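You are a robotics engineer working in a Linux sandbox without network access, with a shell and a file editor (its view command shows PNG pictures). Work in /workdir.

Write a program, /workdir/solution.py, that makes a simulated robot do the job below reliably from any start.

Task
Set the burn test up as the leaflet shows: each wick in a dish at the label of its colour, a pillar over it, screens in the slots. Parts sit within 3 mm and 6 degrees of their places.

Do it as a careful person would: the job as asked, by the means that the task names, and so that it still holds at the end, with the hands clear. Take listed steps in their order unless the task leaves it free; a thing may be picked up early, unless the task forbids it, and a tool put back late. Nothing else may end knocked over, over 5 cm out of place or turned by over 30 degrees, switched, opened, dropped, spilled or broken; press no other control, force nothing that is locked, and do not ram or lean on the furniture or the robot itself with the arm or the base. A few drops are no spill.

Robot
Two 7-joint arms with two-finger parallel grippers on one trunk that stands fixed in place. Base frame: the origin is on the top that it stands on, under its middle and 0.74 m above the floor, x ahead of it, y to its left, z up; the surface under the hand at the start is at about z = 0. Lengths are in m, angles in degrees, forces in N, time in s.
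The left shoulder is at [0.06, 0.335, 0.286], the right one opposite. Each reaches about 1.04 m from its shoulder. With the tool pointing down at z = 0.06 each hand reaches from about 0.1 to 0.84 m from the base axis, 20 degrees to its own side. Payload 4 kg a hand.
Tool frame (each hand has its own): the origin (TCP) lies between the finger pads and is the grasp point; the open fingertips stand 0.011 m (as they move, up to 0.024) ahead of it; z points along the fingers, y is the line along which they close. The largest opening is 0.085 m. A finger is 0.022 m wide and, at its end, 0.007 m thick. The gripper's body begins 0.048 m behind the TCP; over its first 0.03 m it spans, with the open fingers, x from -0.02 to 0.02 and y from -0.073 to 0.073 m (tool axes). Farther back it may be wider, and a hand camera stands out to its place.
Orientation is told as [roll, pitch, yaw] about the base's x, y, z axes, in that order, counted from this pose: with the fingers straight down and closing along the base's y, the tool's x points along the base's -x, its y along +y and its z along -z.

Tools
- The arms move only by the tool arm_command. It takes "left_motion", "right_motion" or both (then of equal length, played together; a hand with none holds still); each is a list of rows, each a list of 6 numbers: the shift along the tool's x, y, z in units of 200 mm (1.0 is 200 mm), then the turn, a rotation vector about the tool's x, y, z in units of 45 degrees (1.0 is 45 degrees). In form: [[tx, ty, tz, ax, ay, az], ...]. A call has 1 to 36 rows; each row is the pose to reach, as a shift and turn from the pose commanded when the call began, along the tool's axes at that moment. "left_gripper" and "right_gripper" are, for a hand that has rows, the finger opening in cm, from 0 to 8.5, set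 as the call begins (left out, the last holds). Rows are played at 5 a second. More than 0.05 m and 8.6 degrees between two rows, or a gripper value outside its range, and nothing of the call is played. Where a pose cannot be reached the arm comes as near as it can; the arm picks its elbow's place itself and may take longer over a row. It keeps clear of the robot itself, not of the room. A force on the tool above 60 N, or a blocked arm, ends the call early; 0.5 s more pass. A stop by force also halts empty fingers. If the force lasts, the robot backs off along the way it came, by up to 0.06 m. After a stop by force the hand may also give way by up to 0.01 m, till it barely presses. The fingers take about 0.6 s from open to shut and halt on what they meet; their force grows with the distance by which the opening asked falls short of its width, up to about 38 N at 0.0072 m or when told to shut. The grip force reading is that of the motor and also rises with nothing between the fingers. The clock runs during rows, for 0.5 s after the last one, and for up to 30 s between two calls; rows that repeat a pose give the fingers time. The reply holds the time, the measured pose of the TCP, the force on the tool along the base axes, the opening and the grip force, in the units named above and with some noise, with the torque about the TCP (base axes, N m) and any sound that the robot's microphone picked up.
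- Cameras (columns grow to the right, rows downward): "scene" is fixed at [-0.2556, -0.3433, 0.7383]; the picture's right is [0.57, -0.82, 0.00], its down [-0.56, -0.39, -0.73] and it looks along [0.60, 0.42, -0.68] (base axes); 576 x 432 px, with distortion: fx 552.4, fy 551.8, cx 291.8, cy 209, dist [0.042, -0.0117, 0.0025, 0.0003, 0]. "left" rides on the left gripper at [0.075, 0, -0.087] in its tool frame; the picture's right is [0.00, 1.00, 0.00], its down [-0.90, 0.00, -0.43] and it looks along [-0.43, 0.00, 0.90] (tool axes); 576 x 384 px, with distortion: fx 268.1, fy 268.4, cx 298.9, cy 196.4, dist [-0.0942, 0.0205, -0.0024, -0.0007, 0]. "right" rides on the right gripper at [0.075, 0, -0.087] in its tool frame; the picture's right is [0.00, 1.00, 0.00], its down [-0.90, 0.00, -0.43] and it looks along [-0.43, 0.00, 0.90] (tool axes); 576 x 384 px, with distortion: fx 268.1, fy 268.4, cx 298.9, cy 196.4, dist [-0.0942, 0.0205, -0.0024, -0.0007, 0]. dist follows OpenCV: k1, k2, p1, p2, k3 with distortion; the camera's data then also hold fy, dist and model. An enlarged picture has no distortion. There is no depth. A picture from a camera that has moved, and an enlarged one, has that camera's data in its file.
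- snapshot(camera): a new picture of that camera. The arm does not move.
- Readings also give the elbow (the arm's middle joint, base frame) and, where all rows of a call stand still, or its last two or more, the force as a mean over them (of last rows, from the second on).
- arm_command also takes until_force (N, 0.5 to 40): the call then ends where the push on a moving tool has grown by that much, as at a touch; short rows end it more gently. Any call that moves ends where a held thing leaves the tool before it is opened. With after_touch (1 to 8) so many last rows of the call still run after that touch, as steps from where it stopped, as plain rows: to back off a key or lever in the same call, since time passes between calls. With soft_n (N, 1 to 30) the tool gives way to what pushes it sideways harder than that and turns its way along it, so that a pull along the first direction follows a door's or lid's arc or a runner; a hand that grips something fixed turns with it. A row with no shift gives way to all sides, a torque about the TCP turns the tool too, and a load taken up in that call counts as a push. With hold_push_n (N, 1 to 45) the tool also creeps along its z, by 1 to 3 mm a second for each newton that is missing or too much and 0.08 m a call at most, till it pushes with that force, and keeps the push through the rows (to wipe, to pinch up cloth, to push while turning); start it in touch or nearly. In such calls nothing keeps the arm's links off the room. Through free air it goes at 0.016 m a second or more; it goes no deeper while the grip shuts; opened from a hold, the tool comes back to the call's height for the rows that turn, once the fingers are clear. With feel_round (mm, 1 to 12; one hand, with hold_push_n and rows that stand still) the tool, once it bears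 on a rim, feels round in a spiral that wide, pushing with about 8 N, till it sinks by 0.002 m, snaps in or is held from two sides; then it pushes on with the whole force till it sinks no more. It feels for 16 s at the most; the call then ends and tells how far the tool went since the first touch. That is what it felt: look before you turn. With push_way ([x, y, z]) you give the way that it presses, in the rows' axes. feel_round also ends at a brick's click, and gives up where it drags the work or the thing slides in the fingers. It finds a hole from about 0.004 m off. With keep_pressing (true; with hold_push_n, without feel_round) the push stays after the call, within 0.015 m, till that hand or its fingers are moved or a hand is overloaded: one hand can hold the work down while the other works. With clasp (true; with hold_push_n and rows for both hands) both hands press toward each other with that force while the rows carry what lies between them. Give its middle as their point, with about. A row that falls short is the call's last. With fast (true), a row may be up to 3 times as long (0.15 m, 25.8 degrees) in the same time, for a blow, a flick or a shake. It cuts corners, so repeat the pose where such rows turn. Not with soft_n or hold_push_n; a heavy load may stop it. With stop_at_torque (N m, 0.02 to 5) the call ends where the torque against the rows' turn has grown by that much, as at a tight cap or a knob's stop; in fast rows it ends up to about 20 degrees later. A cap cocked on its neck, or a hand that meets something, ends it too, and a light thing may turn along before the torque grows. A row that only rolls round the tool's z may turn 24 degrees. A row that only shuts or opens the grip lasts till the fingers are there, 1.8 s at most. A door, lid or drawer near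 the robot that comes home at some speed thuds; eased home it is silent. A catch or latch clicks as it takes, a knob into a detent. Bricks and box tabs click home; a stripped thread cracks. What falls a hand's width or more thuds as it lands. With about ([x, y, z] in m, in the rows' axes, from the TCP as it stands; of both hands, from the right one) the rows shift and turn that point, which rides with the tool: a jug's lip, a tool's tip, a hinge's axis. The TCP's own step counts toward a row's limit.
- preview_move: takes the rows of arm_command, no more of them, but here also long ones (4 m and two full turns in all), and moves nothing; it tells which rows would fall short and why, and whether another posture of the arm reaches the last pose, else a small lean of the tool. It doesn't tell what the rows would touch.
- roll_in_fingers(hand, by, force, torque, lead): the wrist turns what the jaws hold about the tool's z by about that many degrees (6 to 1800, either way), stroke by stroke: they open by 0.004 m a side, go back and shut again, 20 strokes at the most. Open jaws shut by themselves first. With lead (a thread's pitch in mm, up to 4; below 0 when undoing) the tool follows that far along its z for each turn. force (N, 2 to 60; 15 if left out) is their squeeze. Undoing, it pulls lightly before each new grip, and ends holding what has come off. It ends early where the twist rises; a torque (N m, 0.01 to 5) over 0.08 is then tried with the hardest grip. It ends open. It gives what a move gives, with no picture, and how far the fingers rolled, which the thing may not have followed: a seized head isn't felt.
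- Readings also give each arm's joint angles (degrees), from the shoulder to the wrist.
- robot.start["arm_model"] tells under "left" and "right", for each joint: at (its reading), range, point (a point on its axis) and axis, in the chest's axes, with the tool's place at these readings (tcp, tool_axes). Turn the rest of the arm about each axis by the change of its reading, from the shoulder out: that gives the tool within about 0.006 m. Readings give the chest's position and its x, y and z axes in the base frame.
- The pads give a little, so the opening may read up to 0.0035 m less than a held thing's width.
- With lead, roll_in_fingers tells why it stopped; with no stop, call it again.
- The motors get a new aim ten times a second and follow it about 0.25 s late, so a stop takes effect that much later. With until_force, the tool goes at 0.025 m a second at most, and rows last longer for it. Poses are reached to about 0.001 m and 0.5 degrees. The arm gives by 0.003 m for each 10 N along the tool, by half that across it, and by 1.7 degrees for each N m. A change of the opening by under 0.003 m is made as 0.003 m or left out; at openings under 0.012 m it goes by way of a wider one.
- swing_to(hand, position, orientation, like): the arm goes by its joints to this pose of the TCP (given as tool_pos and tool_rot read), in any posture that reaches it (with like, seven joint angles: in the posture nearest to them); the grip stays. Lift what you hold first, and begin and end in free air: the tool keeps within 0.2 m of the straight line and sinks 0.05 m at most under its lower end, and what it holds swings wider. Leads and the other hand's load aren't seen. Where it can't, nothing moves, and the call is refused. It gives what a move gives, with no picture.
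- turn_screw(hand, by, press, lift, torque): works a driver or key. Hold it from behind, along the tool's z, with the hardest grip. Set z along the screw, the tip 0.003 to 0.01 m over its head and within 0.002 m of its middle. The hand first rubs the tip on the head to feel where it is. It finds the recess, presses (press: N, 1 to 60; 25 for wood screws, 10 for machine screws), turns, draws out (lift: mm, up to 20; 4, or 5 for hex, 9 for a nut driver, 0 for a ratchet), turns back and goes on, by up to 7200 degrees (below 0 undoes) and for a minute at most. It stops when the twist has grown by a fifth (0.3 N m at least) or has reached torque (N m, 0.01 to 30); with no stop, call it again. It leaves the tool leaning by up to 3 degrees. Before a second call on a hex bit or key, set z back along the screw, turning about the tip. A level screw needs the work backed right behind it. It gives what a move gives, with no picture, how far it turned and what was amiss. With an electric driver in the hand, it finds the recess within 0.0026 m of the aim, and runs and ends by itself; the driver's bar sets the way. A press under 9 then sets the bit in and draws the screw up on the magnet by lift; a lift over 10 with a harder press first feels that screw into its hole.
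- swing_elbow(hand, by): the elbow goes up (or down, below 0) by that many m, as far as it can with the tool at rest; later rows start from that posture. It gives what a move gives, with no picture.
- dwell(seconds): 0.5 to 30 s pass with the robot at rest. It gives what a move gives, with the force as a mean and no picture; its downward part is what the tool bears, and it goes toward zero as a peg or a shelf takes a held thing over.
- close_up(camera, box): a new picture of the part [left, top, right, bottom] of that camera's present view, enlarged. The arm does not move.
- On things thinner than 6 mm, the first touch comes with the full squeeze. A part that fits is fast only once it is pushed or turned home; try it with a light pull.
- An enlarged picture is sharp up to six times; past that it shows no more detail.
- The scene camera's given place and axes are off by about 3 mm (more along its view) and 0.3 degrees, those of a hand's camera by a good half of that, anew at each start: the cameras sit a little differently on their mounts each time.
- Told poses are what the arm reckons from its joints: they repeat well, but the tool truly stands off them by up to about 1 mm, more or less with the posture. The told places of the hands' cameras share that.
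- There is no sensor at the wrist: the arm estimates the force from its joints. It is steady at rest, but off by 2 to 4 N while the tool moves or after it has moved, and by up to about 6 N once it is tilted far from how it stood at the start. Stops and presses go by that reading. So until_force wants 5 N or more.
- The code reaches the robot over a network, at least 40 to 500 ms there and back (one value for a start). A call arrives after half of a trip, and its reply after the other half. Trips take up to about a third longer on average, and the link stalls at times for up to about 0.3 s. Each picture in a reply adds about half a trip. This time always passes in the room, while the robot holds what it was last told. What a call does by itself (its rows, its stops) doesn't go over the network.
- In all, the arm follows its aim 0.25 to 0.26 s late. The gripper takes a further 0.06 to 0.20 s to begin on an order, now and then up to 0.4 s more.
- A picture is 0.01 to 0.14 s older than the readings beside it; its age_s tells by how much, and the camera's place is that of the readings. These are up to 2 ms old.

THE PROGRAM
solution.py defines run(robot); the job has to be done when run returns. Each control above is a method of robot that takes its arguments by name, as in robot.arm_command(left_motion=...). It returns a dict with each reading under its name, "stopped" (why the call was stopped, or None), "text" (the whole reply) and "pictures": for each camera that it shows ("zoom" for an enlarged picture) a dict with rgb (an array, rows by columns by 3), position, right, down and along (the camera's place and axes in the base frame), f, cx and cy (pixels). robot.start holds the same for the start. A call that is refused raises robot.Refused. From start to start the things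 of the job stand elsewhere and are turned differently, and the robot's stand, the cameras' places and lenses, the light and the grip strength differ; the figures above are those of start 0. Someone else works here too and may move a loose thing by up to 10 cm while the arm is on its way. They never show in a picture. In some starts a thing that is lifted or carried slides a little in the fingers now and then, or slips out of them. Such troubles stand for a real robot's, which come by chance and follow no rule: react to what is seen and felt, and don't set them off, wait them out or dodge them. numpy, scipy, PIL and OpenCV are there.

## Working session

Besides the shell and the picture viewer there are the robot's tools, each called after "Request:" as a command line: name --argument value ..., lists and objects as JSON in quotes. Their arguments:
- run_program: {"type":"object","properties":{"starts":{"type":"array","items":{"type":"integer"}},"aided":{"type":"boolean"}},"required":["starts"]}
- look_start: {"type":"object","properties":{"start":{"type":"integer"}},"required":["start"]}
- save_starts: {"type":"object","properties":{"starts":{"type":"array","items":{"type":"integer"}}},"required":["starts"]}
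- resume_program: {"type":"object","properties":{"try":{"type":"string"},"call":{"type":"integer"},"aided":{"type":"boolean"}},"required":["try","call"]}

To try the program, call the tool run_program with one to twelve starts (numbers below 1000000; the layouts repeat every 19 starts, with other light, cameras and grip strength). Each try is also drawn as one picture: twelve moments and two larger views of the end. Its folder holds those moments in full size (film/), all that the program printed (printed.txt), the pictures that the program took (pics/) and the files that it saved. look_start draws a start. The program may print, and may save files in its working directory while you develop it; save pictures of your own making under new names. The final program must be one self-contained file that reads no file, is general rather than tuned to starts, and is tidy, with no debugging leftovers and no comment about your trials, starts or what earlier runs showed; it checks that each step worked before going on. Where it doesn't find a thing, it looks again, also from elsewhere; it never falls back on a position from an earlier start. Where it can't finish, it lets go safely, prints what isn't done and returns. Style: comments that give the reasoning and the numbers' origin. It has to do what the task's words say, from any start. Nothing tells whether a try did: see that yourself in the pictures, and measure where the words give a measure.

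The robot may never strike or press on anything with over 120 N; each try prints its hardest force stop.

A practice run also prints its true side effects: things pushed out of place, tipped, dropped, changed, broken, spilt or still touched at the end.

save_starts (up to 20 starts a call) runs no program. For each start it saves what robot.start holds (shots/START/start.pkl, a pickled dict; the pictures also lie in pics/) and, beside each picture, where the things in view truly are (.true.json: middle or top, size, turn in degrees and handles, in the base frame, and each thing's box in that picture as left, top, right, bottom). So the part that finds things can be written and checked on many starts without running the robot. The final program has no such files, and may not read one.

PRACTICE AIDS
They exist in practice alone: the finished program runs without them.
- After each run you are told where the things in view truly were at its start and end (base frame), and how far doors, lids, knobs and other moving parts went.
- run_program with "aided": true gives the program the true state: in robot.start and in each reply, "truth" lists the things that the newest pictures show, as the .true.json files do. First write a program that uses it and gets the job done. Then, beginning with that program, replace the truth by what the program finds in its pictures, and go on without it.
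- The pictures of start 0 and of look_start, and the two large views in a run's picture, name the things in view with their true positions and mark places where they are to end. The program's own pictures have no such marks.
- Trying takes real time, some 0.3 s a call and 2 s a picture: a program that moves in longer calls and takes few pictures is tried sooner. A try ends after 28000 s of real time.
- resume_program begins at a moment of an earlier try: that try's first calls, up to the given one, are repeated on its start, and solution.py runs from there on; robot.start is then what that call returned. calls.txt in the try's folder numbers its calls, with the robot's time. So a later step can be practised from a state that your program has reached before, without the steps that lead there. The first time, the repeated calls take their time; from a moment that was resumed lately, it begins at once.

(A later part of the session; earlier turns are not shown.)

```bash
cd /workdir; echo 93; grep -v "swing#" runs/031_start93/log.txt | awk '$1>420 && $1<660' | grep "PLAN\|PRINT\|fit v\|lower\|TOUCH\|SURVEY" | cut -c1-170; echo 94; grep -v "swing#" runs/031_start94/log.txt | awk '$1>640 && $1<1000' | grep "PLAN\|PRINT\|fit v\|lower\|TOUCH\|SURVEY" | cut -c1-220
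```

```text
93
 433.1   fit v73 pillar 0.82 moved [-0.9 -0.6 -0.4] 1.0deg 
 449.9   lower -> -0.7
 454.7   fit v74 pillar 0.75 moved [ 0.3  0.4 -1.3] 0.8deg 
 454.7 PLAN pillar left lean 40 tilt 91 cost 4.2 [252.3 408.4  28.1] -> [256.5 155.6  48. ] 
 468.1   fit v75 pillar 0.78 moved [-0.5  1.  -0.8] 1.3deg 
 483.6   fit v76 pillar 0.93 moved [-0.6  0.2 -0.2] 0.6deg  HELD
 485.0   fit v77 pillar 0.92 moved [-0.1  0.  -0. ] 0.1deg  HELD
 494.0    mv#230 l [267.6 146.7  69. ] e [-0.   0.2  4.9] 0.2deg F [-0.1  1.   2.2] gap 38.0 q [ 37  47  -7 101   4  72  -5] TOUCH
 494.0   lower -> 3.2
 516.9   fit v79 pillar 0.73 moved [ 1.4 -0.1  3. ] 0.5deg  CHECK n3
 516.9 PRINT A pillar is askew.
 516.9 PLAN pillar right lean -140 tilt 179 cost 3.1 [258.  155.6  50.9] -> [233.6 452.4  28.8] STATION
 530.8   fit v84 pillar 0.73 moved [ 0.6 -0.1 -0.3] 0.9deg 
 551.0   lower -> -2.5
 555.9   fit v85 pillar 0.82 moved [-0.1  0.7 -1.1] 0.7deg 
 620.0   fit v99 dish 0.78 moved [ 0.3  0.3 -0. ] 0.9deg  CHECK n3
 620.0   fit v100 dish 0.78 moved [0.1 0.1 0.3] 0.5deg  CHECK n3
 620.0   fit v101 dish 0.70 moved [ 0.3 -0.4  0.6] 0.4deg  CHECK n3
 620.0   fit v102 red wick 0.82 moved [ 0.4 -0.3  0.1] 0.1deg  CHECK n3
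 620.0   fit v103 green wick 0.85 moved [ 0.6 -0.4  0.6] 0.4deg  CHECK n3
 620.0   fit v104 blue wick 0.87 moved [ 0.9 -0.5  0.3] 0.6deg  CHECK n3
 625.7   fit v119 pillar 0.84 moved [-0.7 -1.  -0.7] 0.5deg 
 625.7 SURVEY [('pillar', [232.0, 453.0, 28.0], 89), ('pillar', [236.0, -97.0, 34.0], 0), ('pillar', [265.0, -27.0, 35.0], 0), ('screen', [331.0, -26.0, 56.0], 2), ('scre
 625.7 PLAN pillar left lean 40 tilt 89 cost 4.2 [231.8 453.4  27.5] -> [256.5 155.6  48. ] 
 636.1   fit v120 pillar 0.85 moved [ 0.9 -1.  -0.3] 0.2deg 
 652.0   fit v121 pillar 0.87 moved [-0.1 -0.2  0.6] 0.3deg  HELD
 653.5   fit v122 pillar 0.88 moved [-0.1  0.  -0. ] 0.0deg  HELD
94
 647.0   fit v90 pillar 0.74 moved [ 0.1 -1.8  0.5] 0.2deg  CHECK n3
 647.0 PLAN pillar right lean -20 tilt 0 cost 0.8 [174.1 429.1  26. ] -> [298.9 197.1  48. ] 
 657.5   fit v95 pillar 0.86 moved [ 0.3  0.6 -0.1] 0.2deg 
 671.0   fit v96 pillar 0.87 moved [ 0.2  0.2 -0.1] 0.2deg  HELD
 672.4   fit v97 pillar 0.82 moved [-0.  -0.1 -0.2] 0.1deg  HELD
 680.8    mv#301 r [295.4 196.7  85.2] e [-0.   0.9 13.7] 0.2deg F [-1.2  1.7  0.1] gap 38.0 q [ 92  44  30  94 -11  32 -38] TOUCH
 680.8   lower -> 12.2
 682.0   fit v98 pillar 0.88 moved [-0.2 -0.1  0.1] 1.8deg  HELD
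 683.1   fit v99 pillar 0.90 moved [-3.7 -1.7 -4.2] 7.0deg  HELD
 691.6    mv#307 r [295.8 195.2  85.8] e [ 0.3  0.5 11.9] 0.6deg F [-1.   1.8  1.2] gap 38.0 q [101  45  36 102  -6  20 -47] TOUCH
 691.6   lower -> 9.1
 692.7   fit v100 pillar 0.89 moved [-0.  -0.   0.3] 0.2deg  HELD
 694.0   fit v101 pillar 0.88 moved [0.  0.1 0.2] 0.0deg  HELD
 702.6    mv#313 r [295.4 195.8  85.4] e [-0.3 -0.4 11.5] 0.3deg F [-0.8  2.6  1.4] gap 38.0 q [100  45  35 102  -6  20 -47] TOUCH
 702.6   lower -> 9.2
 703.6   fit v102 pillar 0.87 moved [ 0.  -0.   0.1] 0.1deg  HELD
 704.7   fit v103 pillar 0.88 moved [0. 0. 0.] 0.0deg  HELD
 713.3    mv#319 r [296.9 196.4  85.3] e [ 0.4  0.8 10.8] 0.3deg F [-0.8  2.2  0.9] gap 38.0 q [100  45  36 102  -6  20 -47] TOUCH
 713.3   lower -> 9.3
 714.4   fit v104 pillar 0.91 moved [-0.  -0.   0.1] 0.0deg  HELD
 715.5   fit v105 pillar 0.89 moved [ 0. -0. -0.] 0.0deg  HELD
 723.9    mv#325 r [293.8 194.1  85.7] e [-0.7 -1.4 10.8] 0.2deg F [-1.2  2.2  2. ] gap 38.0 q [100  45  36 102  -5  20 -48] TOUCH
 723.9   lower -> 9.8
 725.1   fit v106 pillar 0.85 moved [0.6 0.3 0.5] 0.8deg  HELD
 726.2   fit v107 pillar 0.91 moved [-0.2 -0.1 -0. ] 0.6deg  HELD
 734.6    mv#331 r [295.3 194.9  85.6] e [-0.5  0.7 12.1] 0.1deg F [-0.3  1.7  1.7] gap 38.0 q [100  45  35 102  -5  20 -48] TOUCH
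 734.6   lower -> 10.2
 735.6   fit v108 pillar 0.91 moved [0.3 0.1 0.4] 0.1deg  HELD
 736.7   fit v109 pillar 0.91 moved [-0.   0.   0.3] 0.0deg  HELD
 745.2    mv#337 r [295.3 196.1  85.1] e [ 0.9 -0.4 11.9] 0.1deg F [0.1 0.9 1.1] gap 38.0 q [100  45  35 102  -5  20 -48] TOUCH
 745.2   lower -> 10.3
 764.7   lower -> -1.5
 769.8 PRINT Trouble: the pillar does not go in
 855.5   fit v123 dish 0.82 moved [-0.3 -0.7  0. ] 0.4deg  CHECK n3
 855.5   fit v124 red wick 0.30 moved [-4.5 -2.9 -2.1] 9.1deg  CHECK n3
 855.5 PRINT A red wick is not at its place.
 855.5   fit v125 pillar 0.77 moved [ 0.1 -1.7  0.6] 0.2deg  CHECK n3
 855.5   fit v126 pillar 0.78 moved [ 0.2 -1.6  0.5] 0.4deg  CHECK n3
 855.5 SURVEY [('red wick', [276.0, 169.0, 40.0], 67), ('pillar', [172.0, 434.0, 26.0], 0), ('screen', [446.0, -156.0, 55.0], 2), ('screen', [380.0, -159.0, 56.0], 2)]
 855.5 PLAN red wick right lean 60 tilt 67 cost 4.0 [276.  168.8  39.9] -> [298.9 197.1  53. ] 
 886.5   fit v137 red wick 0.73 moved [ 0.6 -1.   0.5] 0.5deg 
 899.2   fit v138 red wick 0.72 moved [ 0.5 -0.  -0.3] 0.6deg  HELD
 902.7   fit v139 red wick 0.71 moved [ 0.1 -0.1 -0.1] 0.3deg  HELD
 907.6   lower -> 0.8
 928.1   fit v141 red wick 0.84 moved [-0.1 -0.   0.6] 0.1deg  CHECK n3
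 928.1 PLAN pillar right lean -20 tilt 0 cost 0.8 [172.  433.9  26. ] -> [298.9 197.1  48. ] 
 939.3   fit v146 pillar 0.86 moved [ 0.5 -0.1 -0.1] 0.1deg 
 952.1   fit v147 pillar 0.89 moved [-0.4 -0.  -0.3] 0.2deg  HELD
 953.6   fit v148 pillar 0.84 moved [ 0.   0.1 -0.2] 0.2deg  HELD
 962.6   lower -> -0.2
 982.4   fit v150 pillar 0.74 moved [-0.1  1.1  0.3] 0.2deg  CHECK n3
 982.4 PLAN screen right lean 0 tilt 2 cost 0.5 [ 445.8 -155.9   55. ] -> [210.3  75.9  56.5] 
 995.0   fit v155 screen 0.89 moved [-0.2 -1.1  0.1] 0.7deg 
```

View /workdir/runs/031_start94/film.png

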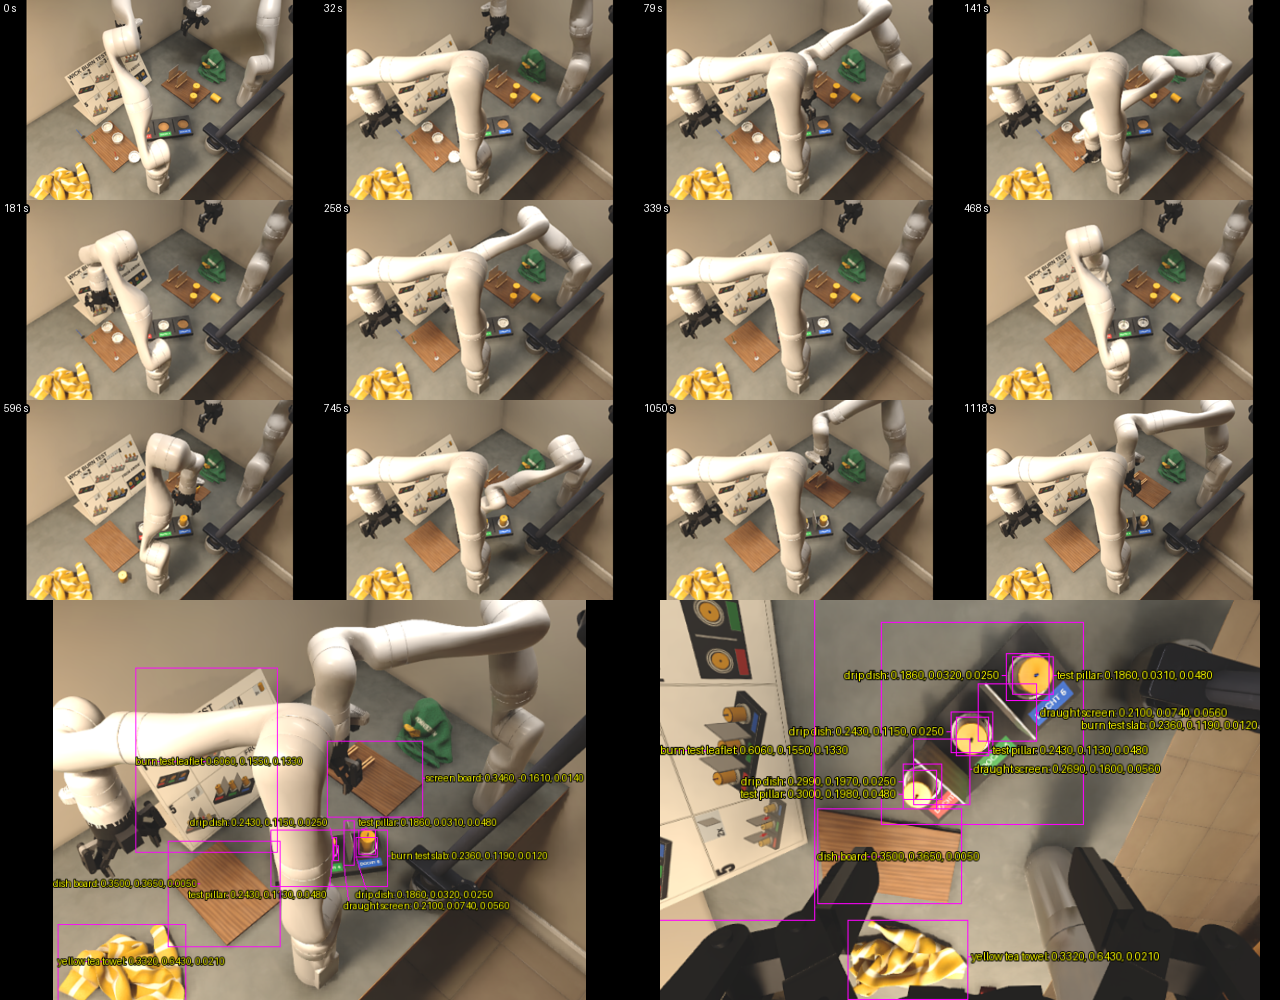

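```bash
cd /workdir; ls; ls runs | tail -20; cat runs/031_start93/log.txt | head -200
```

```text
dev
pics
runs
shots
solution.py
src
start0
view
028_start70
028_start71
028_start72
028_start73
028_start74
028_start75
029_start74
030_start74
031_start74
031_start76
031_start77
031_start80
031_start86
031_start88
031_start89
031_start90
031_start91
031_start92
031_start93
031_start94
   6.7    swing#2 l [440. 480. 320.] dq 0
  27.9    swing#17 r [ 440. -160.  320.] dq 1
  53.1    swing#31 l [256.6 161.1 160. ] dq 1
  58.2    swing#33 l [256.6 161.1 160. ] dq 3
  63.2    swing#35 l [256.6 161.1 160. ] dq 1
  67.7    swing#37 l [330. 520. 360.] dq 5
  70.3    swing#38 r [256.6 161.1 160. ] dq 1
  76.1    swing#40 r [256.6 161.1 160. ] dq 0
  80.6    swing#42 r [256.6 161.1 160. ] dq 1
  80.6 GATHER [('dish', [380.0, 377.0, 18.0], 0), ('dish', [206.0, 435.0, 20.0], 0), ('dish', [301.0, 406.0, 19.0], 0), ('red wick', [258.0, 489.0, 43.0], 0), ('blue wick', [405.0, 441.0, 43.0], 0), ('green wick', [322.0, 457.0, 43.0], 0), ('pillar', [265.0, -28.0, 35.0], 0), ('pillar', [236.0, -97.0, 34.0], 0), ('pillar', [128.0, 0.0, 19.0], 91), ('screen', [396.0, -25.0, 55.0], 2), ('screen', [331.0, -26.0, 56.0], 2)]
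 113.8    swing#44 r [ 360. -300.  360.] dq 10
 118.8    swing#45 l [242.  -80.2 160. ] dq 2
 119.7    mv#46 l [241.7 -80.4 138.8] e [-0.3 -0.2 -0.4] 0.2deg F [0.3 0.5 0.6] gap 85.2 q [ 64  30  -2 100   1  50 -32] 
 119.7   fit v18 pillar 0.78 moved [-0.6  1.4 -0.7] 0.8deg 
 119.7 SURVEY [('dish', [380.0, 377.0, 18.0], 0), ('dish', [206.0, 435.0, 20.0], 0), ('dish', [301.0, 406.0, 19.0], 0), ('red wick', [258.0, 489.0, 43.0], 0), ('blue wick', [405.0, 441.0, 43.0], 0), ('green wick', [322.0, 457.0, 43.0], 0), ('pillar', [265.0, -28.0, 35.0], 0), ('pillar', [236.0, -97.0, 34.0], 0), ('pillar', [127.0, 2.0, 18.0], 90), ('screen', [396.0, -25.0, 55.0], 2), ('screen', [331.0, -26.0, 56.0], 2)]
 119.7 PLAN dish left lean 10 tilt 0 cost 0.3 [380.  377.3  18.5] -> [354.3 134.8  25. ] 
 121.2    mv#48 l [241.5 -80.2 159.9] e [-0.5  0.  -0.1] 0.2deg F [-0.6 -0.4  0.4] gap 85.2 q [ 64  28  -2  99   1  53 -32] 
 125.4    swing#49 l [388.9 382.4 160. ] dq 1
 126.5    mv#50 l [389.3 382.1  89.8] e [ 0.4 -0.3 -0.3] 0.2deg F [-0.2 -0.5  2. ] gap 85.2 q [-11  29   1 116  -5  44 -14] 
 126.5   fit v19 dish 0.87 moved [-0.3 -0.9  0.2] 0.1deg 
 128.0    mv#52 l [389.  382.1  90. ] e [ 0.3  0.7 -0.3] 0.1deg F [-0.5 -0.3  1.8] gap 68.4 q [-11  29   1 116  -5  44 -14] 
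 130.8    mv#53 l [381.3 377.1  40.8] e [ 0.2 -0.  -0.2] 0.1deg F [0.  1.2 1.3] gap 68.4 q [-11  35   1 120  -6  35 -13] 
 132.6    mv#54 l [381.2 377.2  40.8] e [ 0.1  0.1 -0.2] 0.1deg F [0.1 1.3 1.4] gap 54.0 q [-11  35   1 120  -6  35 -13] 
 136.5    mv#55 l [354.7 133.9  77.3] e [-1.1 -0.2  0. ] 0.1deg F [-0.7  0.   0.7] gap 54.0 q [ 23  34 -14 112   9  45 -15] 
 136.5   fit v20 dish 0.84 moved [-0.2 -0.2 -0.1] 0.2deg  HELD
 136.5   slab v20 0.82 n96 [0.2 0.1 0.2] 0.11deg
 138.0    mv#57 l [355.7 134.3  61.2] e [-0.5  0.3 -0.1] 0.3deg F [ 0.3 -0.1  1. ] gap 54.0 q [ 23  36 -13 112   9  43 -15] 
 138.0   fit v21 dish 0.83 moved [-0.1  0.  -0.1] 0.0deg  HELD
 138.0   slab v21 0.81 n78 [-0.3  0.2  0.1] 0.09deg
 139.1    mv#59 l [355.8 134.3  61.3] e [-0.1  0.2 -0.1] 0.3deg F [ 0.3 -0.1  0.9] gap 54.0 q [ 23  36 -13 112   9  43 -15] 
 141.7    mv#60 l [355.7 134.4  51.2] e [-0.2  0.3  5.7] 0.2deg F [-1.2  0.   2.8] gap 54.0 q [ 23  37 -13 113  10  41 -15] TOUCH
 141.7   lower -> 3.8
 143.3    mv#61 l [355.7 134.4  51.2] e [0. 0. 0.] 0.0deg F [-0.9 -0.2  1.9] gap 68.0 q [ 23  37 -13 113  10  41 -15] 
 144.8    mv#62 l [363.1 130.1 101.3] e [-0.4 -0.4  0.9] 0.1deg F [-0.9  0.3  0.8] gap 68.0 q [ 22  32 -14 109   8  50 -13] 
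 146.4    mv#63 l [363.  130.2 101. ] e [-0.5 -0.3  0.6] 0.0deg F [-0.9  0.2  1. ] gap 84.8 q [ 22  32 -14 109   8  50 -13] 
 146.4 INSPECT ['dish']
 147.4    mv#64 l [363.4 129.9 160.2] e [-0.1 -0.6  0.2] 0.1deg F [-0.6 -0.1 -0.1] gap 84.8 q [ 21  26 -16 105   6  60 -12] 
 153.3    swing#65 l [354.3 134.8 160. ] dq 1
 158.5    swing#68 l [354.3 134.8 160. ] dq 1
 163.7    swing#71 l [354.3 134.8 160. ] dq 2
 163.7   slab v22 0.84 n613 [-0.1 -0.   0.2] 0.01deg
 163.7   fit v23 dish 0.72 moved [ 0.4  0.3 -0.1] 0.4deg  CHECK n3
 163.7 PLAN dish right lean -20 tilt 0 cost 0.9 [301.1 406.1  19. ] -> [256.5 155.6  25. ] 
 169.0    swing#74 l [330. 520. 360.] dq 7
 172.5    swing#75 r [295.9 386.6 160. ] dq 1
 173.8    mv#76 r [295.8 386.3  89.3] e [-0.1 -0.3  0.1] 0.1deg F [ 1.6 -0.5  1.6] gap 85.2 q [70 59 -2 54  0 47  4] 
 173.8   fit v28 dish 0.85 moved [ 0.8 -1.  -0.6] 0.1deg 
 175.3    mv#78 r [296.8 385.5  89.1] e [0.1 0.1 0.5] 0.1deg F [ 1.2 -0.3  2.4] gap 68.0 q [70 59 -2 55  0 47  4] 
 178.2    mv#79 r [301.8 402.1  41. ] e [ 0.7  0.1 -0.6] 0.1deg F [ 0.1 -0.5  4. ] gap 68.0 q [70 65 -2 50  0 45  4] 
 180.0    mv#80 r [301.7 401.9  41.8] e [ 0.6 -0.1  0.2] 0.1deg F [-0.5 -0.8  3.2] gap 53.6 q [70 65 -2 50  0 45  4] 
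 185.8    mv#81 r [258.7 153.1  79. ] e [0.5 0.1 0.8] 0.2deg F [0.8 0.1 1.1] gap 53.6 q [ 38  44 -29 100   3  31  61] 
 185.8   fit v29 dish 0.80 moved [ 0.1  0.5 -1.6] 0.4deg  HELD
 185.8   slab v29 0.87 n169 [-0.1  0.  -0.2] 0.05deg
 187.3    mv#83 r [259.4 152.   62.6] e [ 0.1 -0.2 -0.4] 0.2deg F [-0.1  0.8  1.4] gap 53.6 q [ 38  46 -29 100   4  29  62] 
 187.3   fit v30 dish 0.78 moved [ 0.1 -0.1 -0.3] 0.3deg  HELD
 187.3   slab v30 0.85 n164 [-0.2 -0.  -0.1] 0.05deg
 188.4    mv#85 r [259.3 152.1  63.4] e [0.  0.  0.1] 0.2deg F [-0.6  1.   1. ] gap 53.6 q [ 38  45 -29 100   4  29  62] 
 191.2    mv#86 r [259.5 152.2  48.4] e [0.2 0.1 1.3] 0.4deg F [0.6 1.6 5. ] gap 53.6 q [ 38  47 -28 101   4  27  62] 
 191.2   lower -> -0.9
 192.8    mv#87 r [259.3 152.   47.3] e [ 0.  -0.1  0.2] 0.3deg F [0.5 1.  2.8] gap 68.0 q [ 38  47 -28 101   4  27  62] 
 194.2    mv#88 r [269.  137.2  94. ] e [ 0.1 -0.2  0. ] 0.3deg F [1.2 0.5 0.3] gap 68.0 q [ 34  42 -31 101   3  33  63] 
 195.8    mv#89 r [268.9 137.3  93.8] e [-0.  -0.1 -0.2] 0.3deg F [1.1 0.4 0.2] gap 85.2 q [ 34  42 -31 101   3  33  63] 
 195.8 INSPECT ['dish']
 196.9    mv#90 r [268.9 136.7 160.2] e [-0.  -0.7  0.2] 0.4deg F [-1.1  0.1  0.6] gap 85.2 q [ 33  35 -33  97   0  43  63] 
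 200.3    swing#91 r [256.5 155.6 160. ] dq 1
 205.6    swing#94 r [256.5 155.6 160. ] dq 1
 210.2    swing#97 r [256.5 155.6 160. ] dq 0
 210.2   slab v31 0.88 n873 [-0.   0.1 -0.3] 0.02deg
 210.2   fit v32 dish 0.77 moved [-0.2  0.2 -0.1] 0.3deg  CHECK n3
 210.2 PLAN dish right lean -20 tilt 0 cost 0.9 [206.2 434.9  19.5] -> [158.7 176.4  25. ] 
 219.4    swing#100 r [206.2 414.6 160. ] dq 1
 220.6    mv#101 r [206.  415.   90.7] e [-0.2  0.4  1. ] 0.3deg F [0.7 0.4 1.1] gap 85.2 q [76 60 -1 52 -5 49 15] 
 220.6   fit v37 dish 0.81 moved [ 0.5 -1.1 -1.2] 0.2deg 
 222.1    mv#103 r [206.3 413.1  89. ] e [-0.4 -0.2  0.5] 0.3deg F [1.5 0.9 1.6] gap 68.0 q [77 60 -1 53 -4 48 15] 
 224.7    mv#104 r [206.6 430.3  42.1] e [-0.1 -0.3  0.6] 0.2deg F [-0.2  0.9  2.2] gap 68.0 q [77 66 -1 49 -4 46 15] 
 226.5    mv#105 r [206.7 430.2  42.1] e [-0.  -0.4  0.6] 0.3deg F [-0.8  1.   2. ] gap 53.6 q [77 66 -1 49 -4 46 15] 
 232.2    mv#106 r [160.9 174.   78.4] e [-0.1 -0.3  0.2] 0.2deg F [-0.1  0.3  0.8] gap 53.6 q [ 49  43 -28 100   0  33  69] 
 232.2   fit v38 dish 0.77 moved [-0.3 -0.1 -0.7] 0.5deg  HELD
 232.2   slab v38 0.85 n96 [-0.   0.1  0. ] 0.08deg
 233.6    mv#108 r [162.2 173.4  63. ] e [-0.2  0.1 -0.5] 0.2deg F [-0.5  0.2  0.7] gap 53.6 q [ 49  45 -28 101   0  30  70] 
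 233.6   fit v39 dish 0.77 moved [ 0.  -0.1 -0.1] 0.1deg  HELD
 233.6   slab v39 0.83 n98 [-0.4 -0.2 -0.1] 0.06deg
 234.7    mv#110 r [162.4 173.4  63.3] e [ 0.3  0.3 -0.3] 0.2deg F [-0.4  0.3  0.7] gap 53.6 q [ 49  45 -28 101   0  30  70] 
 237.6    mv#111 r [162.3 172.6  48.6] e [ 0.2 -0.5  0.8] 0.2deg F [-0.4  0.9  2. ] gap 53.6 q [ 49  47 -28 102   1  28  70] 
 237.6   lower -> -1.0
 239.4    mv#112 r [162.2 172.5  47.6] e [ 0.1 -0.6 -0.2] 0.2deg F [-0.2  0.   1.2] gap 68.0 q [ 49  47 -28 102   1  28  70] 
 240.8    mv#113 r [175.5 160.9  95.2] e [ 0.5 -0.2  0.6] 0.2deg F [ 0.4 -0.8  1.3] gap 68.0 q [ 46  41 -29 101  -2  34  72] 
 242.6    mv#114 r [175.3 160.8  95. ] e [ 0.3 -0.3  0.4] 0.2deg F [ 0.4 -0.8  1.3] gap 85.2 q [ 46  41 -29 101  -2  34  72] 
 242.6 INSPECT ['dish']
 243.7    mv#115 r [175.2 160.3 160.7] e [ 0.2 -0.8  0.7] 0.3deg F [1.2 0.6 0.7] gap 85.2 q [ 45  35 -31  98  -3  44  71] 
 248.0    swing#116 r [158.7 176.4 160. ] dq 1
 253.2    swing#119 r [158.7 176.4 160. ] dq 0
 257.2    swing#122 r [158.7 176.4 160. ] dq 2
 257.2   slab v40 0.86 n661 [ 0.1  0.3 -0.2] 0.00deg
 257.2   fit v41 dish 0.74 moved [-0.5 -0.3  0.2] 0.2deg  CHECK n3
 257.2 PLAN red wick left lean 10 tilt 0 cost 0.5 [258.1 488.6  43. ] -> [354.3 134.8  53. ] 
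 265.5    swing#125 r [ 360. -300.  360.] dq 14
 268.3    swing#126 l [265.8 496.4 160. ] dq 2
 269.1    mv#127 l [265.  496.5 127.6] e [-0.8  0.1 -0.2] 0.2deg F [-0.9  0.9  0.6] gap 84.8 q [-38  18   2 125  -2  47  -3] 
 269.1   fit v46 red wick 0.95 moved [ 0.3 -0.6 -0.3] 0.6deg 
 270.6    mv#129 l [267.1 495.9 127.6] e [ 0.2 -0.3  0.2] 0.2deg F [-0.7  0.6 -0.1] gap 18.0 q [-38  19   2 125  -2  47  -3] 
 273.4    mv#130 l [260.1 490.3  78. ] e [-0.2  0.5 -0.3] 0.2deg F [-1.2  0.6  1.7] gap 18.0 q [-38  25   2 130  -3  36  -3] 
 275.0    mv#131 l [260.  490.2  78. ] e [-0.3  0.4 -0.3] 0.2deg F [-1.   0.5  1.8] gap 2.4 q [-38  25   2 130  -3  36  -3] 
 280.6    mv#132 l [355.9 133.3 174.5] e [-0.4 -0.5 -0.1] 0.2deg F [-0.5 -0.2 -0.7] gap 2.4 q [ 14  25 -26 105  10  63 -17] 
 280.6   fit v47 red wick 0.95 moved [-0.5  0.6 -0.2] 0.2deg  HELD
 280.6   slab v47 0.81 n176 [-0.1  0.4  0.1] 0.03deg
 284.1    mv#134 l [356.9 134.4 109. ] e [-0.4  0.4 -0.5] 0.3deg F [-1.6  0.5  0.8] gap 2.4 q [ 14  32 -26 110  15  52 -21] 
 284.1   fit v48 red wick 0.89 moved [-0.2  0.1 -0.2] 0.2deg  HELD
 284.1   slab v48 0.82 n123 [-0.2  0.2  0.1] 0.09deg
 285.2    mv#136 l [357.8 133.4 109.6] e [ 0.4 -0.2 -0.2] 0.2deg F [-1.3  1.2  0.2] gap 2.4 q [ 14  32 -26 109  14  52 -20] 
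 289.0    mv#137 l [357.5 133.4  88. ] e [ 0.1 -0.2  1.1] 0.2deg F [0.2 0.6 1.7] gap 2.4 q [ 15  35 -25 110  16  49 -21] 
 289.0   lower -> -0.8
 290.6    mv#138 l [357.6 133.3  86.9] e [ 0.2 -0.3 -0. ] 0.3deg F [-0.1  0.9  1.4] gap 18.0 q [ 15  35 -25 111  16  48 -21] 
 292.0    mv#139 l [365.2 129.6 136.3] e [-0.3 -0.1  0.2] 0.3deg F [-1.   1.3 -0.7] gap 18.0 q [ 13  30 -26 106  13  57 -19] 
 294.2    mv#140 l [365.3 129.5 136. ] e [-0.2 -0.2 -0.1] 0.3deg F [-0.8  1.  -0.7] gap 85.2 q [ 14  30 -26 106  13  57 -19] 
 294.2 INSPECT ['red wick']
 295.1    mv#141 l [365.2 130.2 160.5] e [-0.3  0.5  0.5] 0.4deg F [-0.3  0.8  0. ] gap 85.2 q [ 13  28 -27 104  11  61 -18] 
 300.7    swing#142 l [354.3 134.8 160. ] dq 0
 305.9    swing#145 l [354.3 134.8 160. ] dq 2
 311.1    swing#148 l [354.3 134.8 160. ] dq 2
 311.1   slab v49 0.85 n614 [0.  0.1 0. ] 0.01deg
 311.1   fit v50 red wick 0.83 moved [ 0.7 -0.5  0.1] 0.4deg  CHECK n3
 311.1 PLAN green wick left lean 10 tilt 0 cost 0.5 [322.5 456.7  43. ] -> [256.5 155.6  53. ] 
 315.4    swing#151 l [332.  462.2 160. ] dq 1
 316.3    mv#152 l [331.7 461.7 127.5] e [-0.3 -0.5 -0.3] 0.2deg F [-0.5  1.4 -0.5] gap 85.2 q [-25  22   2 119  -1  49  -2] 
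 316.3   fit v55 green wick 0.95 moved [-0.4 -0.7 -0.2] 0.7deg 
 317.8    mv#154 l [332.1 461.7 127.4] e [-0.5 -0.1 -0.1] 0.2deg F [-0.2  0.4  0. ] gap 17.6 q [-25  22   2 118  -1  50  -2] 
 320.6    mv#155 l [324.7 457.5  78.2] e [ 0.2  0.2 -0.1] 0.2deg F [-0.1  0.7  1.3] gap 17.6 q [-25  28   2 123  -2  40  -2] 
 322.4    mv#156 l [324.5 457.6  78.1] e [-0.   0.3 -0.2] 0.2deg F [-0.2  0.7  1.3] gap 2.4 q [-25  28   2 123  -2  40  -2] 
 327.4    mv#157 l [257.8 154.6 129.4] e [-0.4  0.5 -0.2] 0.2deg F [-0.7  1.1  0.8] gap 2.4 q [ 22  20 -24 125  10  48 -11] 
 327.4   fit v56 green wick 0.87 moved [-0.   0.2  0.1] 0.3deg  HELD
 327.4   slab v56 0.86 n202 [ 0.1 -0.1  0. ] 0.00deg
 329.1    mv#159 l [258.1 154.4 108.7] e [-0.7  0.7 -0.6] 0.3deg F [0.1 0.1 1. ] gap 2.4 q [ 23  23 -24 126  13  44 -14] 
 329.1   fit v57 green wick 0.88 moved [-0.  -0.  -0.1] 0.1deg  HELD
 329.1   slab v57 0.86 n196 [-0.1  0.4  0. ] 0.04deg
 330.2    mv#161 l [258.3 154.3 109.1] e [-0.4  0.1 -0.2] 0.4deg F [0.1 0.  0.9] gap 2.4 q [ 23  23 -24 126  13  44 -14] 
 334.0    mv#162 l [258.5 154.   87.9] e [-0.2 -0.2  1.3] 0.4deg F [-0.9  1.   4. ] gap 2.4 q [ 24  26 -23 127  15  40 -16] 
 334.0   lower -> -0.5
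 335.8    mv#163 l [258.3 154.1  86.8] e [-0.4 -0.1  0.2] 0.4deg F [-0.3  0.8  0.7] gap 18.0 q [ 24  26 -23 127  15  39 -16] 
 337.2    mv#164 l [265.2 148.3 135.8] e [-0.1  0.2  0. ] 0.4deg F [-0.5  0.7 -1.3] gap 18.0 q [ 22  20 -25 122  11  50 -12] 
 339.2    mv#165 l [265.3 148.3 135.8] e [-0.   0.2  0. ] 0.4deg F [-0.4  0.9 -1.2] gap 85.2 q [ 22  20 -25 122  11  50 -12] 
 339.2 INSPECT ['green wick']
 340.1    mv#166 l [265.2 148.1 160.7] e [-0.1  0.   0.7] 0.3deg F [-0.5 -0.3 -0.1] gap 85.2 q [ 20  18 -26 120   9  55 -10] 
 346.5    swing#167 l [256.5 155.6 160. ] dq 5
 351.7    swing#170 l [256.5 155.6 160. ] dq 4
 357.0    swing#173 l [256.5 155.6 160. ] dq 1
 357.0   slab v58 0.86 n867 [-0.  -0.1  0.3] 0.02deg
 357.0   fit v59 green wick 0.80 moved [ 0.8 -0.1  0.9] 0.5deg  CHECK n3
 357.0 PLAN blue wick left lean 20 tilt 0 cost 0.9 [405.1 440.6  43. ] -> [158.7 176.4  53. ] 
 361.1    swing#176 l [425.9 446.1 160. ] dq 0
 361.9    mv#177 l [425.8 445.8 126.2] e [-0.1 -0.3 -0.1] 0.1deg F [0.2 0.8 1.4] gap 85.2 q [-17  37   0  94   0  69   2] 
 361.9   fit v64 blue wick 0.94 moved [ 0.  -0.5 -0.3] 0.6deg 
 363.4    mv#179 l [426.5 445.7 126. ] e [-0.4  0.1  0.2] 0.2deg F [-0.3  1.8  1.1] gap 18.0 q [-17  37   0  94   1  70   2] 
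 366.3    mv#180 l [409.8 441.2  78.6] e [-0.1  0.  -0.4] 0.2deg F [0.4 1.7 0.9] gap 18.0 q [-17  40   0  99   1  61   2] 
 368.1    mv#181 l [409.9 441.   78.5] e [ 0.  -0.2 -0.5] 0.2deg F [0.3 1.8 1.2] gap 2.4 q [-17  40   0  99   1  61   2] 
 374.1    mv#182 l [161.4 172.6 130. ] e [ 0.3 -0.1 -0.3] 0.1deg F [-0.1  0.6  0.4] gap 2.4 q [ 35  20 -27 130   9  53 -12] 
 374.1   fit v65 blue wick 0.92 moved [-0.5  0.4  0.1] 0.2deg  HELD
 374.1   slab v65 0.89 n171 [0.2 0.2 0.1] 0.08deg
 375.8    mv#184 l [161.2 172.6 109.7] e [-0.7  0.  -0.1] 0.1deg F [-0.3  0.6  0.5] gap 2.4 q [ 36  23 -26 131  11  48 -14] 
 375.8   fit v66 blue wick 0.92 moved [-0.2  0.2 -0.2] 0.1deg  HELD
 375.8   slab v66 0.89 n159 [0.2 0.3 0.1] 0.06deg
 376.9    mv#186 l [161.4 172.5 110. ] e [-0.7  0.1 -0.1] 0.2deg F [-0.4  0.5  0.6] gap 2.4 q [ 36  23 -26 131  11  48 -14] 
 380.7    mv#187 l [161.9 172.2  88.7] e [-0.2 -0.2  1.5] 0.1deg F [-0.2  0.2  6.2] gap 2.4 q [ 38  27 -25 132  13  44 -16] 
 380.7   lower -> -0.4
 382.8    mv#188 l [161.8 172.4  88.7] e [-0.3  0.   1.5] 0.1deg F [-0.7  0.5  1.2] gap 18.0 q [ 38  27 -25 132  13  44 -16] 
 384.2    mv#189 l [171.7 157.6 134.4] e [ 0.2 -0.3  0.2] 0.2deg F [-0.3  0.1 -0.7] gap 18.0 q [ 35  21 -27 126   9  55 -12] 
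 386.6    mv#190 l [171.7 157.7 134. ] e [ 0.2 -0.2 -0.2] 0.1deg F [-0.5  0.2 -0.7] gap 85.2 q [ 35  21 -27 126   9  55 -12] 
 386.6 INSPECT ['blue wick']
 387.4    mv#191 l [171.6 157.9 159.7] e [ 0.1 -0.  -0.3] 0.3deg F [-1.3 -0.2 -0.4] gap 85.2 q [ 34  18 -28 124   7  60 -10] 
 393.7    swing#192 l [158.7 176.4 220. ] dq 1
 394.7    mv#193 l [159.  176.2 160.1] e [ 0.3 -0.2  0.1] 0.2deg F [-0.3  1.  -0.5] gap 85.2 q [   7   -3  -47  141   -4   42 -131] 
 399.7    swing#196 l [158.7 176.4 220. ] dq 3
 400.7    mv#197 l [157.9 176.9 160.1] e [-0.8  0.5  0.1] 0.1deg F [-0.4  0.8 -0.2] gap 85.2 q [ 53  -3  -4 142   0  41 -57] 
 405.9    swing#200 l [158.7 176.4 220. ] dq 1
 406.9    mv#201 l [158.9 176.5 159.6] e [ 0.2  0.1 -0.4] 0.3deg F [-0.5  1.   0.3] gap 85.2 q [ 57  -3   0 142   0  41  24] 
 406.9   slab v67 0.87 n659 [ 0.1  0.1 -0. ] 0.03deg
 406.9   fit v68 blue wick 0.84 moved [ 0.5 -0.6  0.6] 0.4deg  CHECK n3
 406.9 PLAN pillar left lean 110 tilt 90 cost 1.4 [126.9   1.8  18.5] -> [252.  408.   28.8] STATION
 431.8    swing#204 l [142.5  16.8 160. ] dq 3
 433.1    mv#205 l [142.5  16.3  78.2] e [ 0.  -0.5 -0.9] 0.2deg F [0.  1.3 0.8] gap 85.2 q [ 49  29  -3 130 -46  33  -2] 
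 433.1   fit v73 pillar 0.82 moved [-0.9 -0.6 -0.4] 1.0deg 
 434.6    mv#207 l [143.   16.   78.7] e [ 0.6  0.  -0.2] 0.2deg F [0.2 1.5 0.8] gap 52.4 q [ 49  30  -3 130 -46  34  -2] 
 437.4    mv#208 l [123.5   5.8  33.4] e [ 0.   0.1 -0.4] 0.2deg F [-0.4  1.1  0.4] gap 52.4 q [ 47  38 -10 131 -56  24   6] 
 439.2    mv#209 l [123.6   5.7  33.7] e [ 0.1  0.  -0.1] 0.2deg F [-0.2  1.   0.6] gap 38.0 q [ 47  38 -10 131 -56  24   6] 
 446.0    mv#210 l [255.2 405.1 164.6] e [-0.9  0.2  0.5] 0.1deg F [-0.7  1.2  0.3] gap 38.0 q [  2  21  46 124 -20  68 -35] 
 447.4    mv#211 l [255.2 405.2  55.2] e [-0.7  0.3 -1. ] 0.2deg F [-0.5  0.2 -0.3] gap 38.0 q [ -7  38  38 130 -36  51 -19] 
 449.9    mv#212 l [256.2 404.7  43.4] e [ 0.3 -0.2  0.2] 0.3deg F [-0.3  1.   2.3] gap 38.0 q [ -8  40  36 131 -38  49 -18] 
 449.9   lower -> -0.7
 451.5    mv#213 l [256.1 404.8  43.3] e [ 0.2 -0.1  0.1] 0.2deg F [0.2 1.2 0.5] gap 52.4 q [ -8  40  36 131 -38  49 -17] 
 452.9    mv#214 l [268.1 421.8  88.6] e [ 0.2 -0.2  0. ] 0.3deg F [-0.1  1.8  0.1] gap 52.4 q [ -6  34  41 126 -30  58 -24] 
 454.7    mv#215 l [268.2 421.9  88.8] e [ 0.3 -0.1  0.2] 0.3deg F [-0.1  2.1 -0.1] gap 85.2 q [ -6  34  41 126 -30  58 -24] 
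 454.7   fit v74 pillar 0.75 moved [ 0.3  0.4 -1.3] 0.8deg 
 454.7 PLAN pillar left lean 40 tilt 91 cost 4.2 [252.3 408.4  28.1] -> [256.5 155.6  48. ] 
 457.7    mv#217 l [267.6 421.7 160.1] e [-0.3 -0.3  0.1] 0.2deg F [-0.4  0.1 -0.6] gap 85.2 q [ -1  24  45 121 -21  69 -33] 
 466.9    swing#218 l [263.4 464.6 160. ] dq 0
 468.1    mv#219 l [263.1 465.1  71.2] e [-0.3  0.5 -0.1] 0.3deg F [-0.3  1.5  0.6] gap 85.2 q [-69  54 -20 105  -7  71 138] 
 468.1   fit v75 pillar 0.78 moved [-0.5  1.  -0.8] 1.3deg 
 469.7    mv#221 l [263.5 464.7  72.5] e [-0.  -0.1  0.2] 0.2deg F [0.3 1.8 0.3] gap 52.4 q [-69  53 -20 106  -6  70 137] 
 472.6    mv#222 l [255.3 426.6  41.1] e [-0.  -0.2  0.2] 0.2deg F [-0.5  2.2  0.2] gap 52.4 q [-68  56 -20 112  -7  61 137] 
 474.4    mv#223 l [255.2 426.8  41.2] e [-0.1 -0.   0.3] 0.2deg F [-0.6  2.2  0.5] gap 38.0 q [-68  55 -20 112  -7  61 137] 
```

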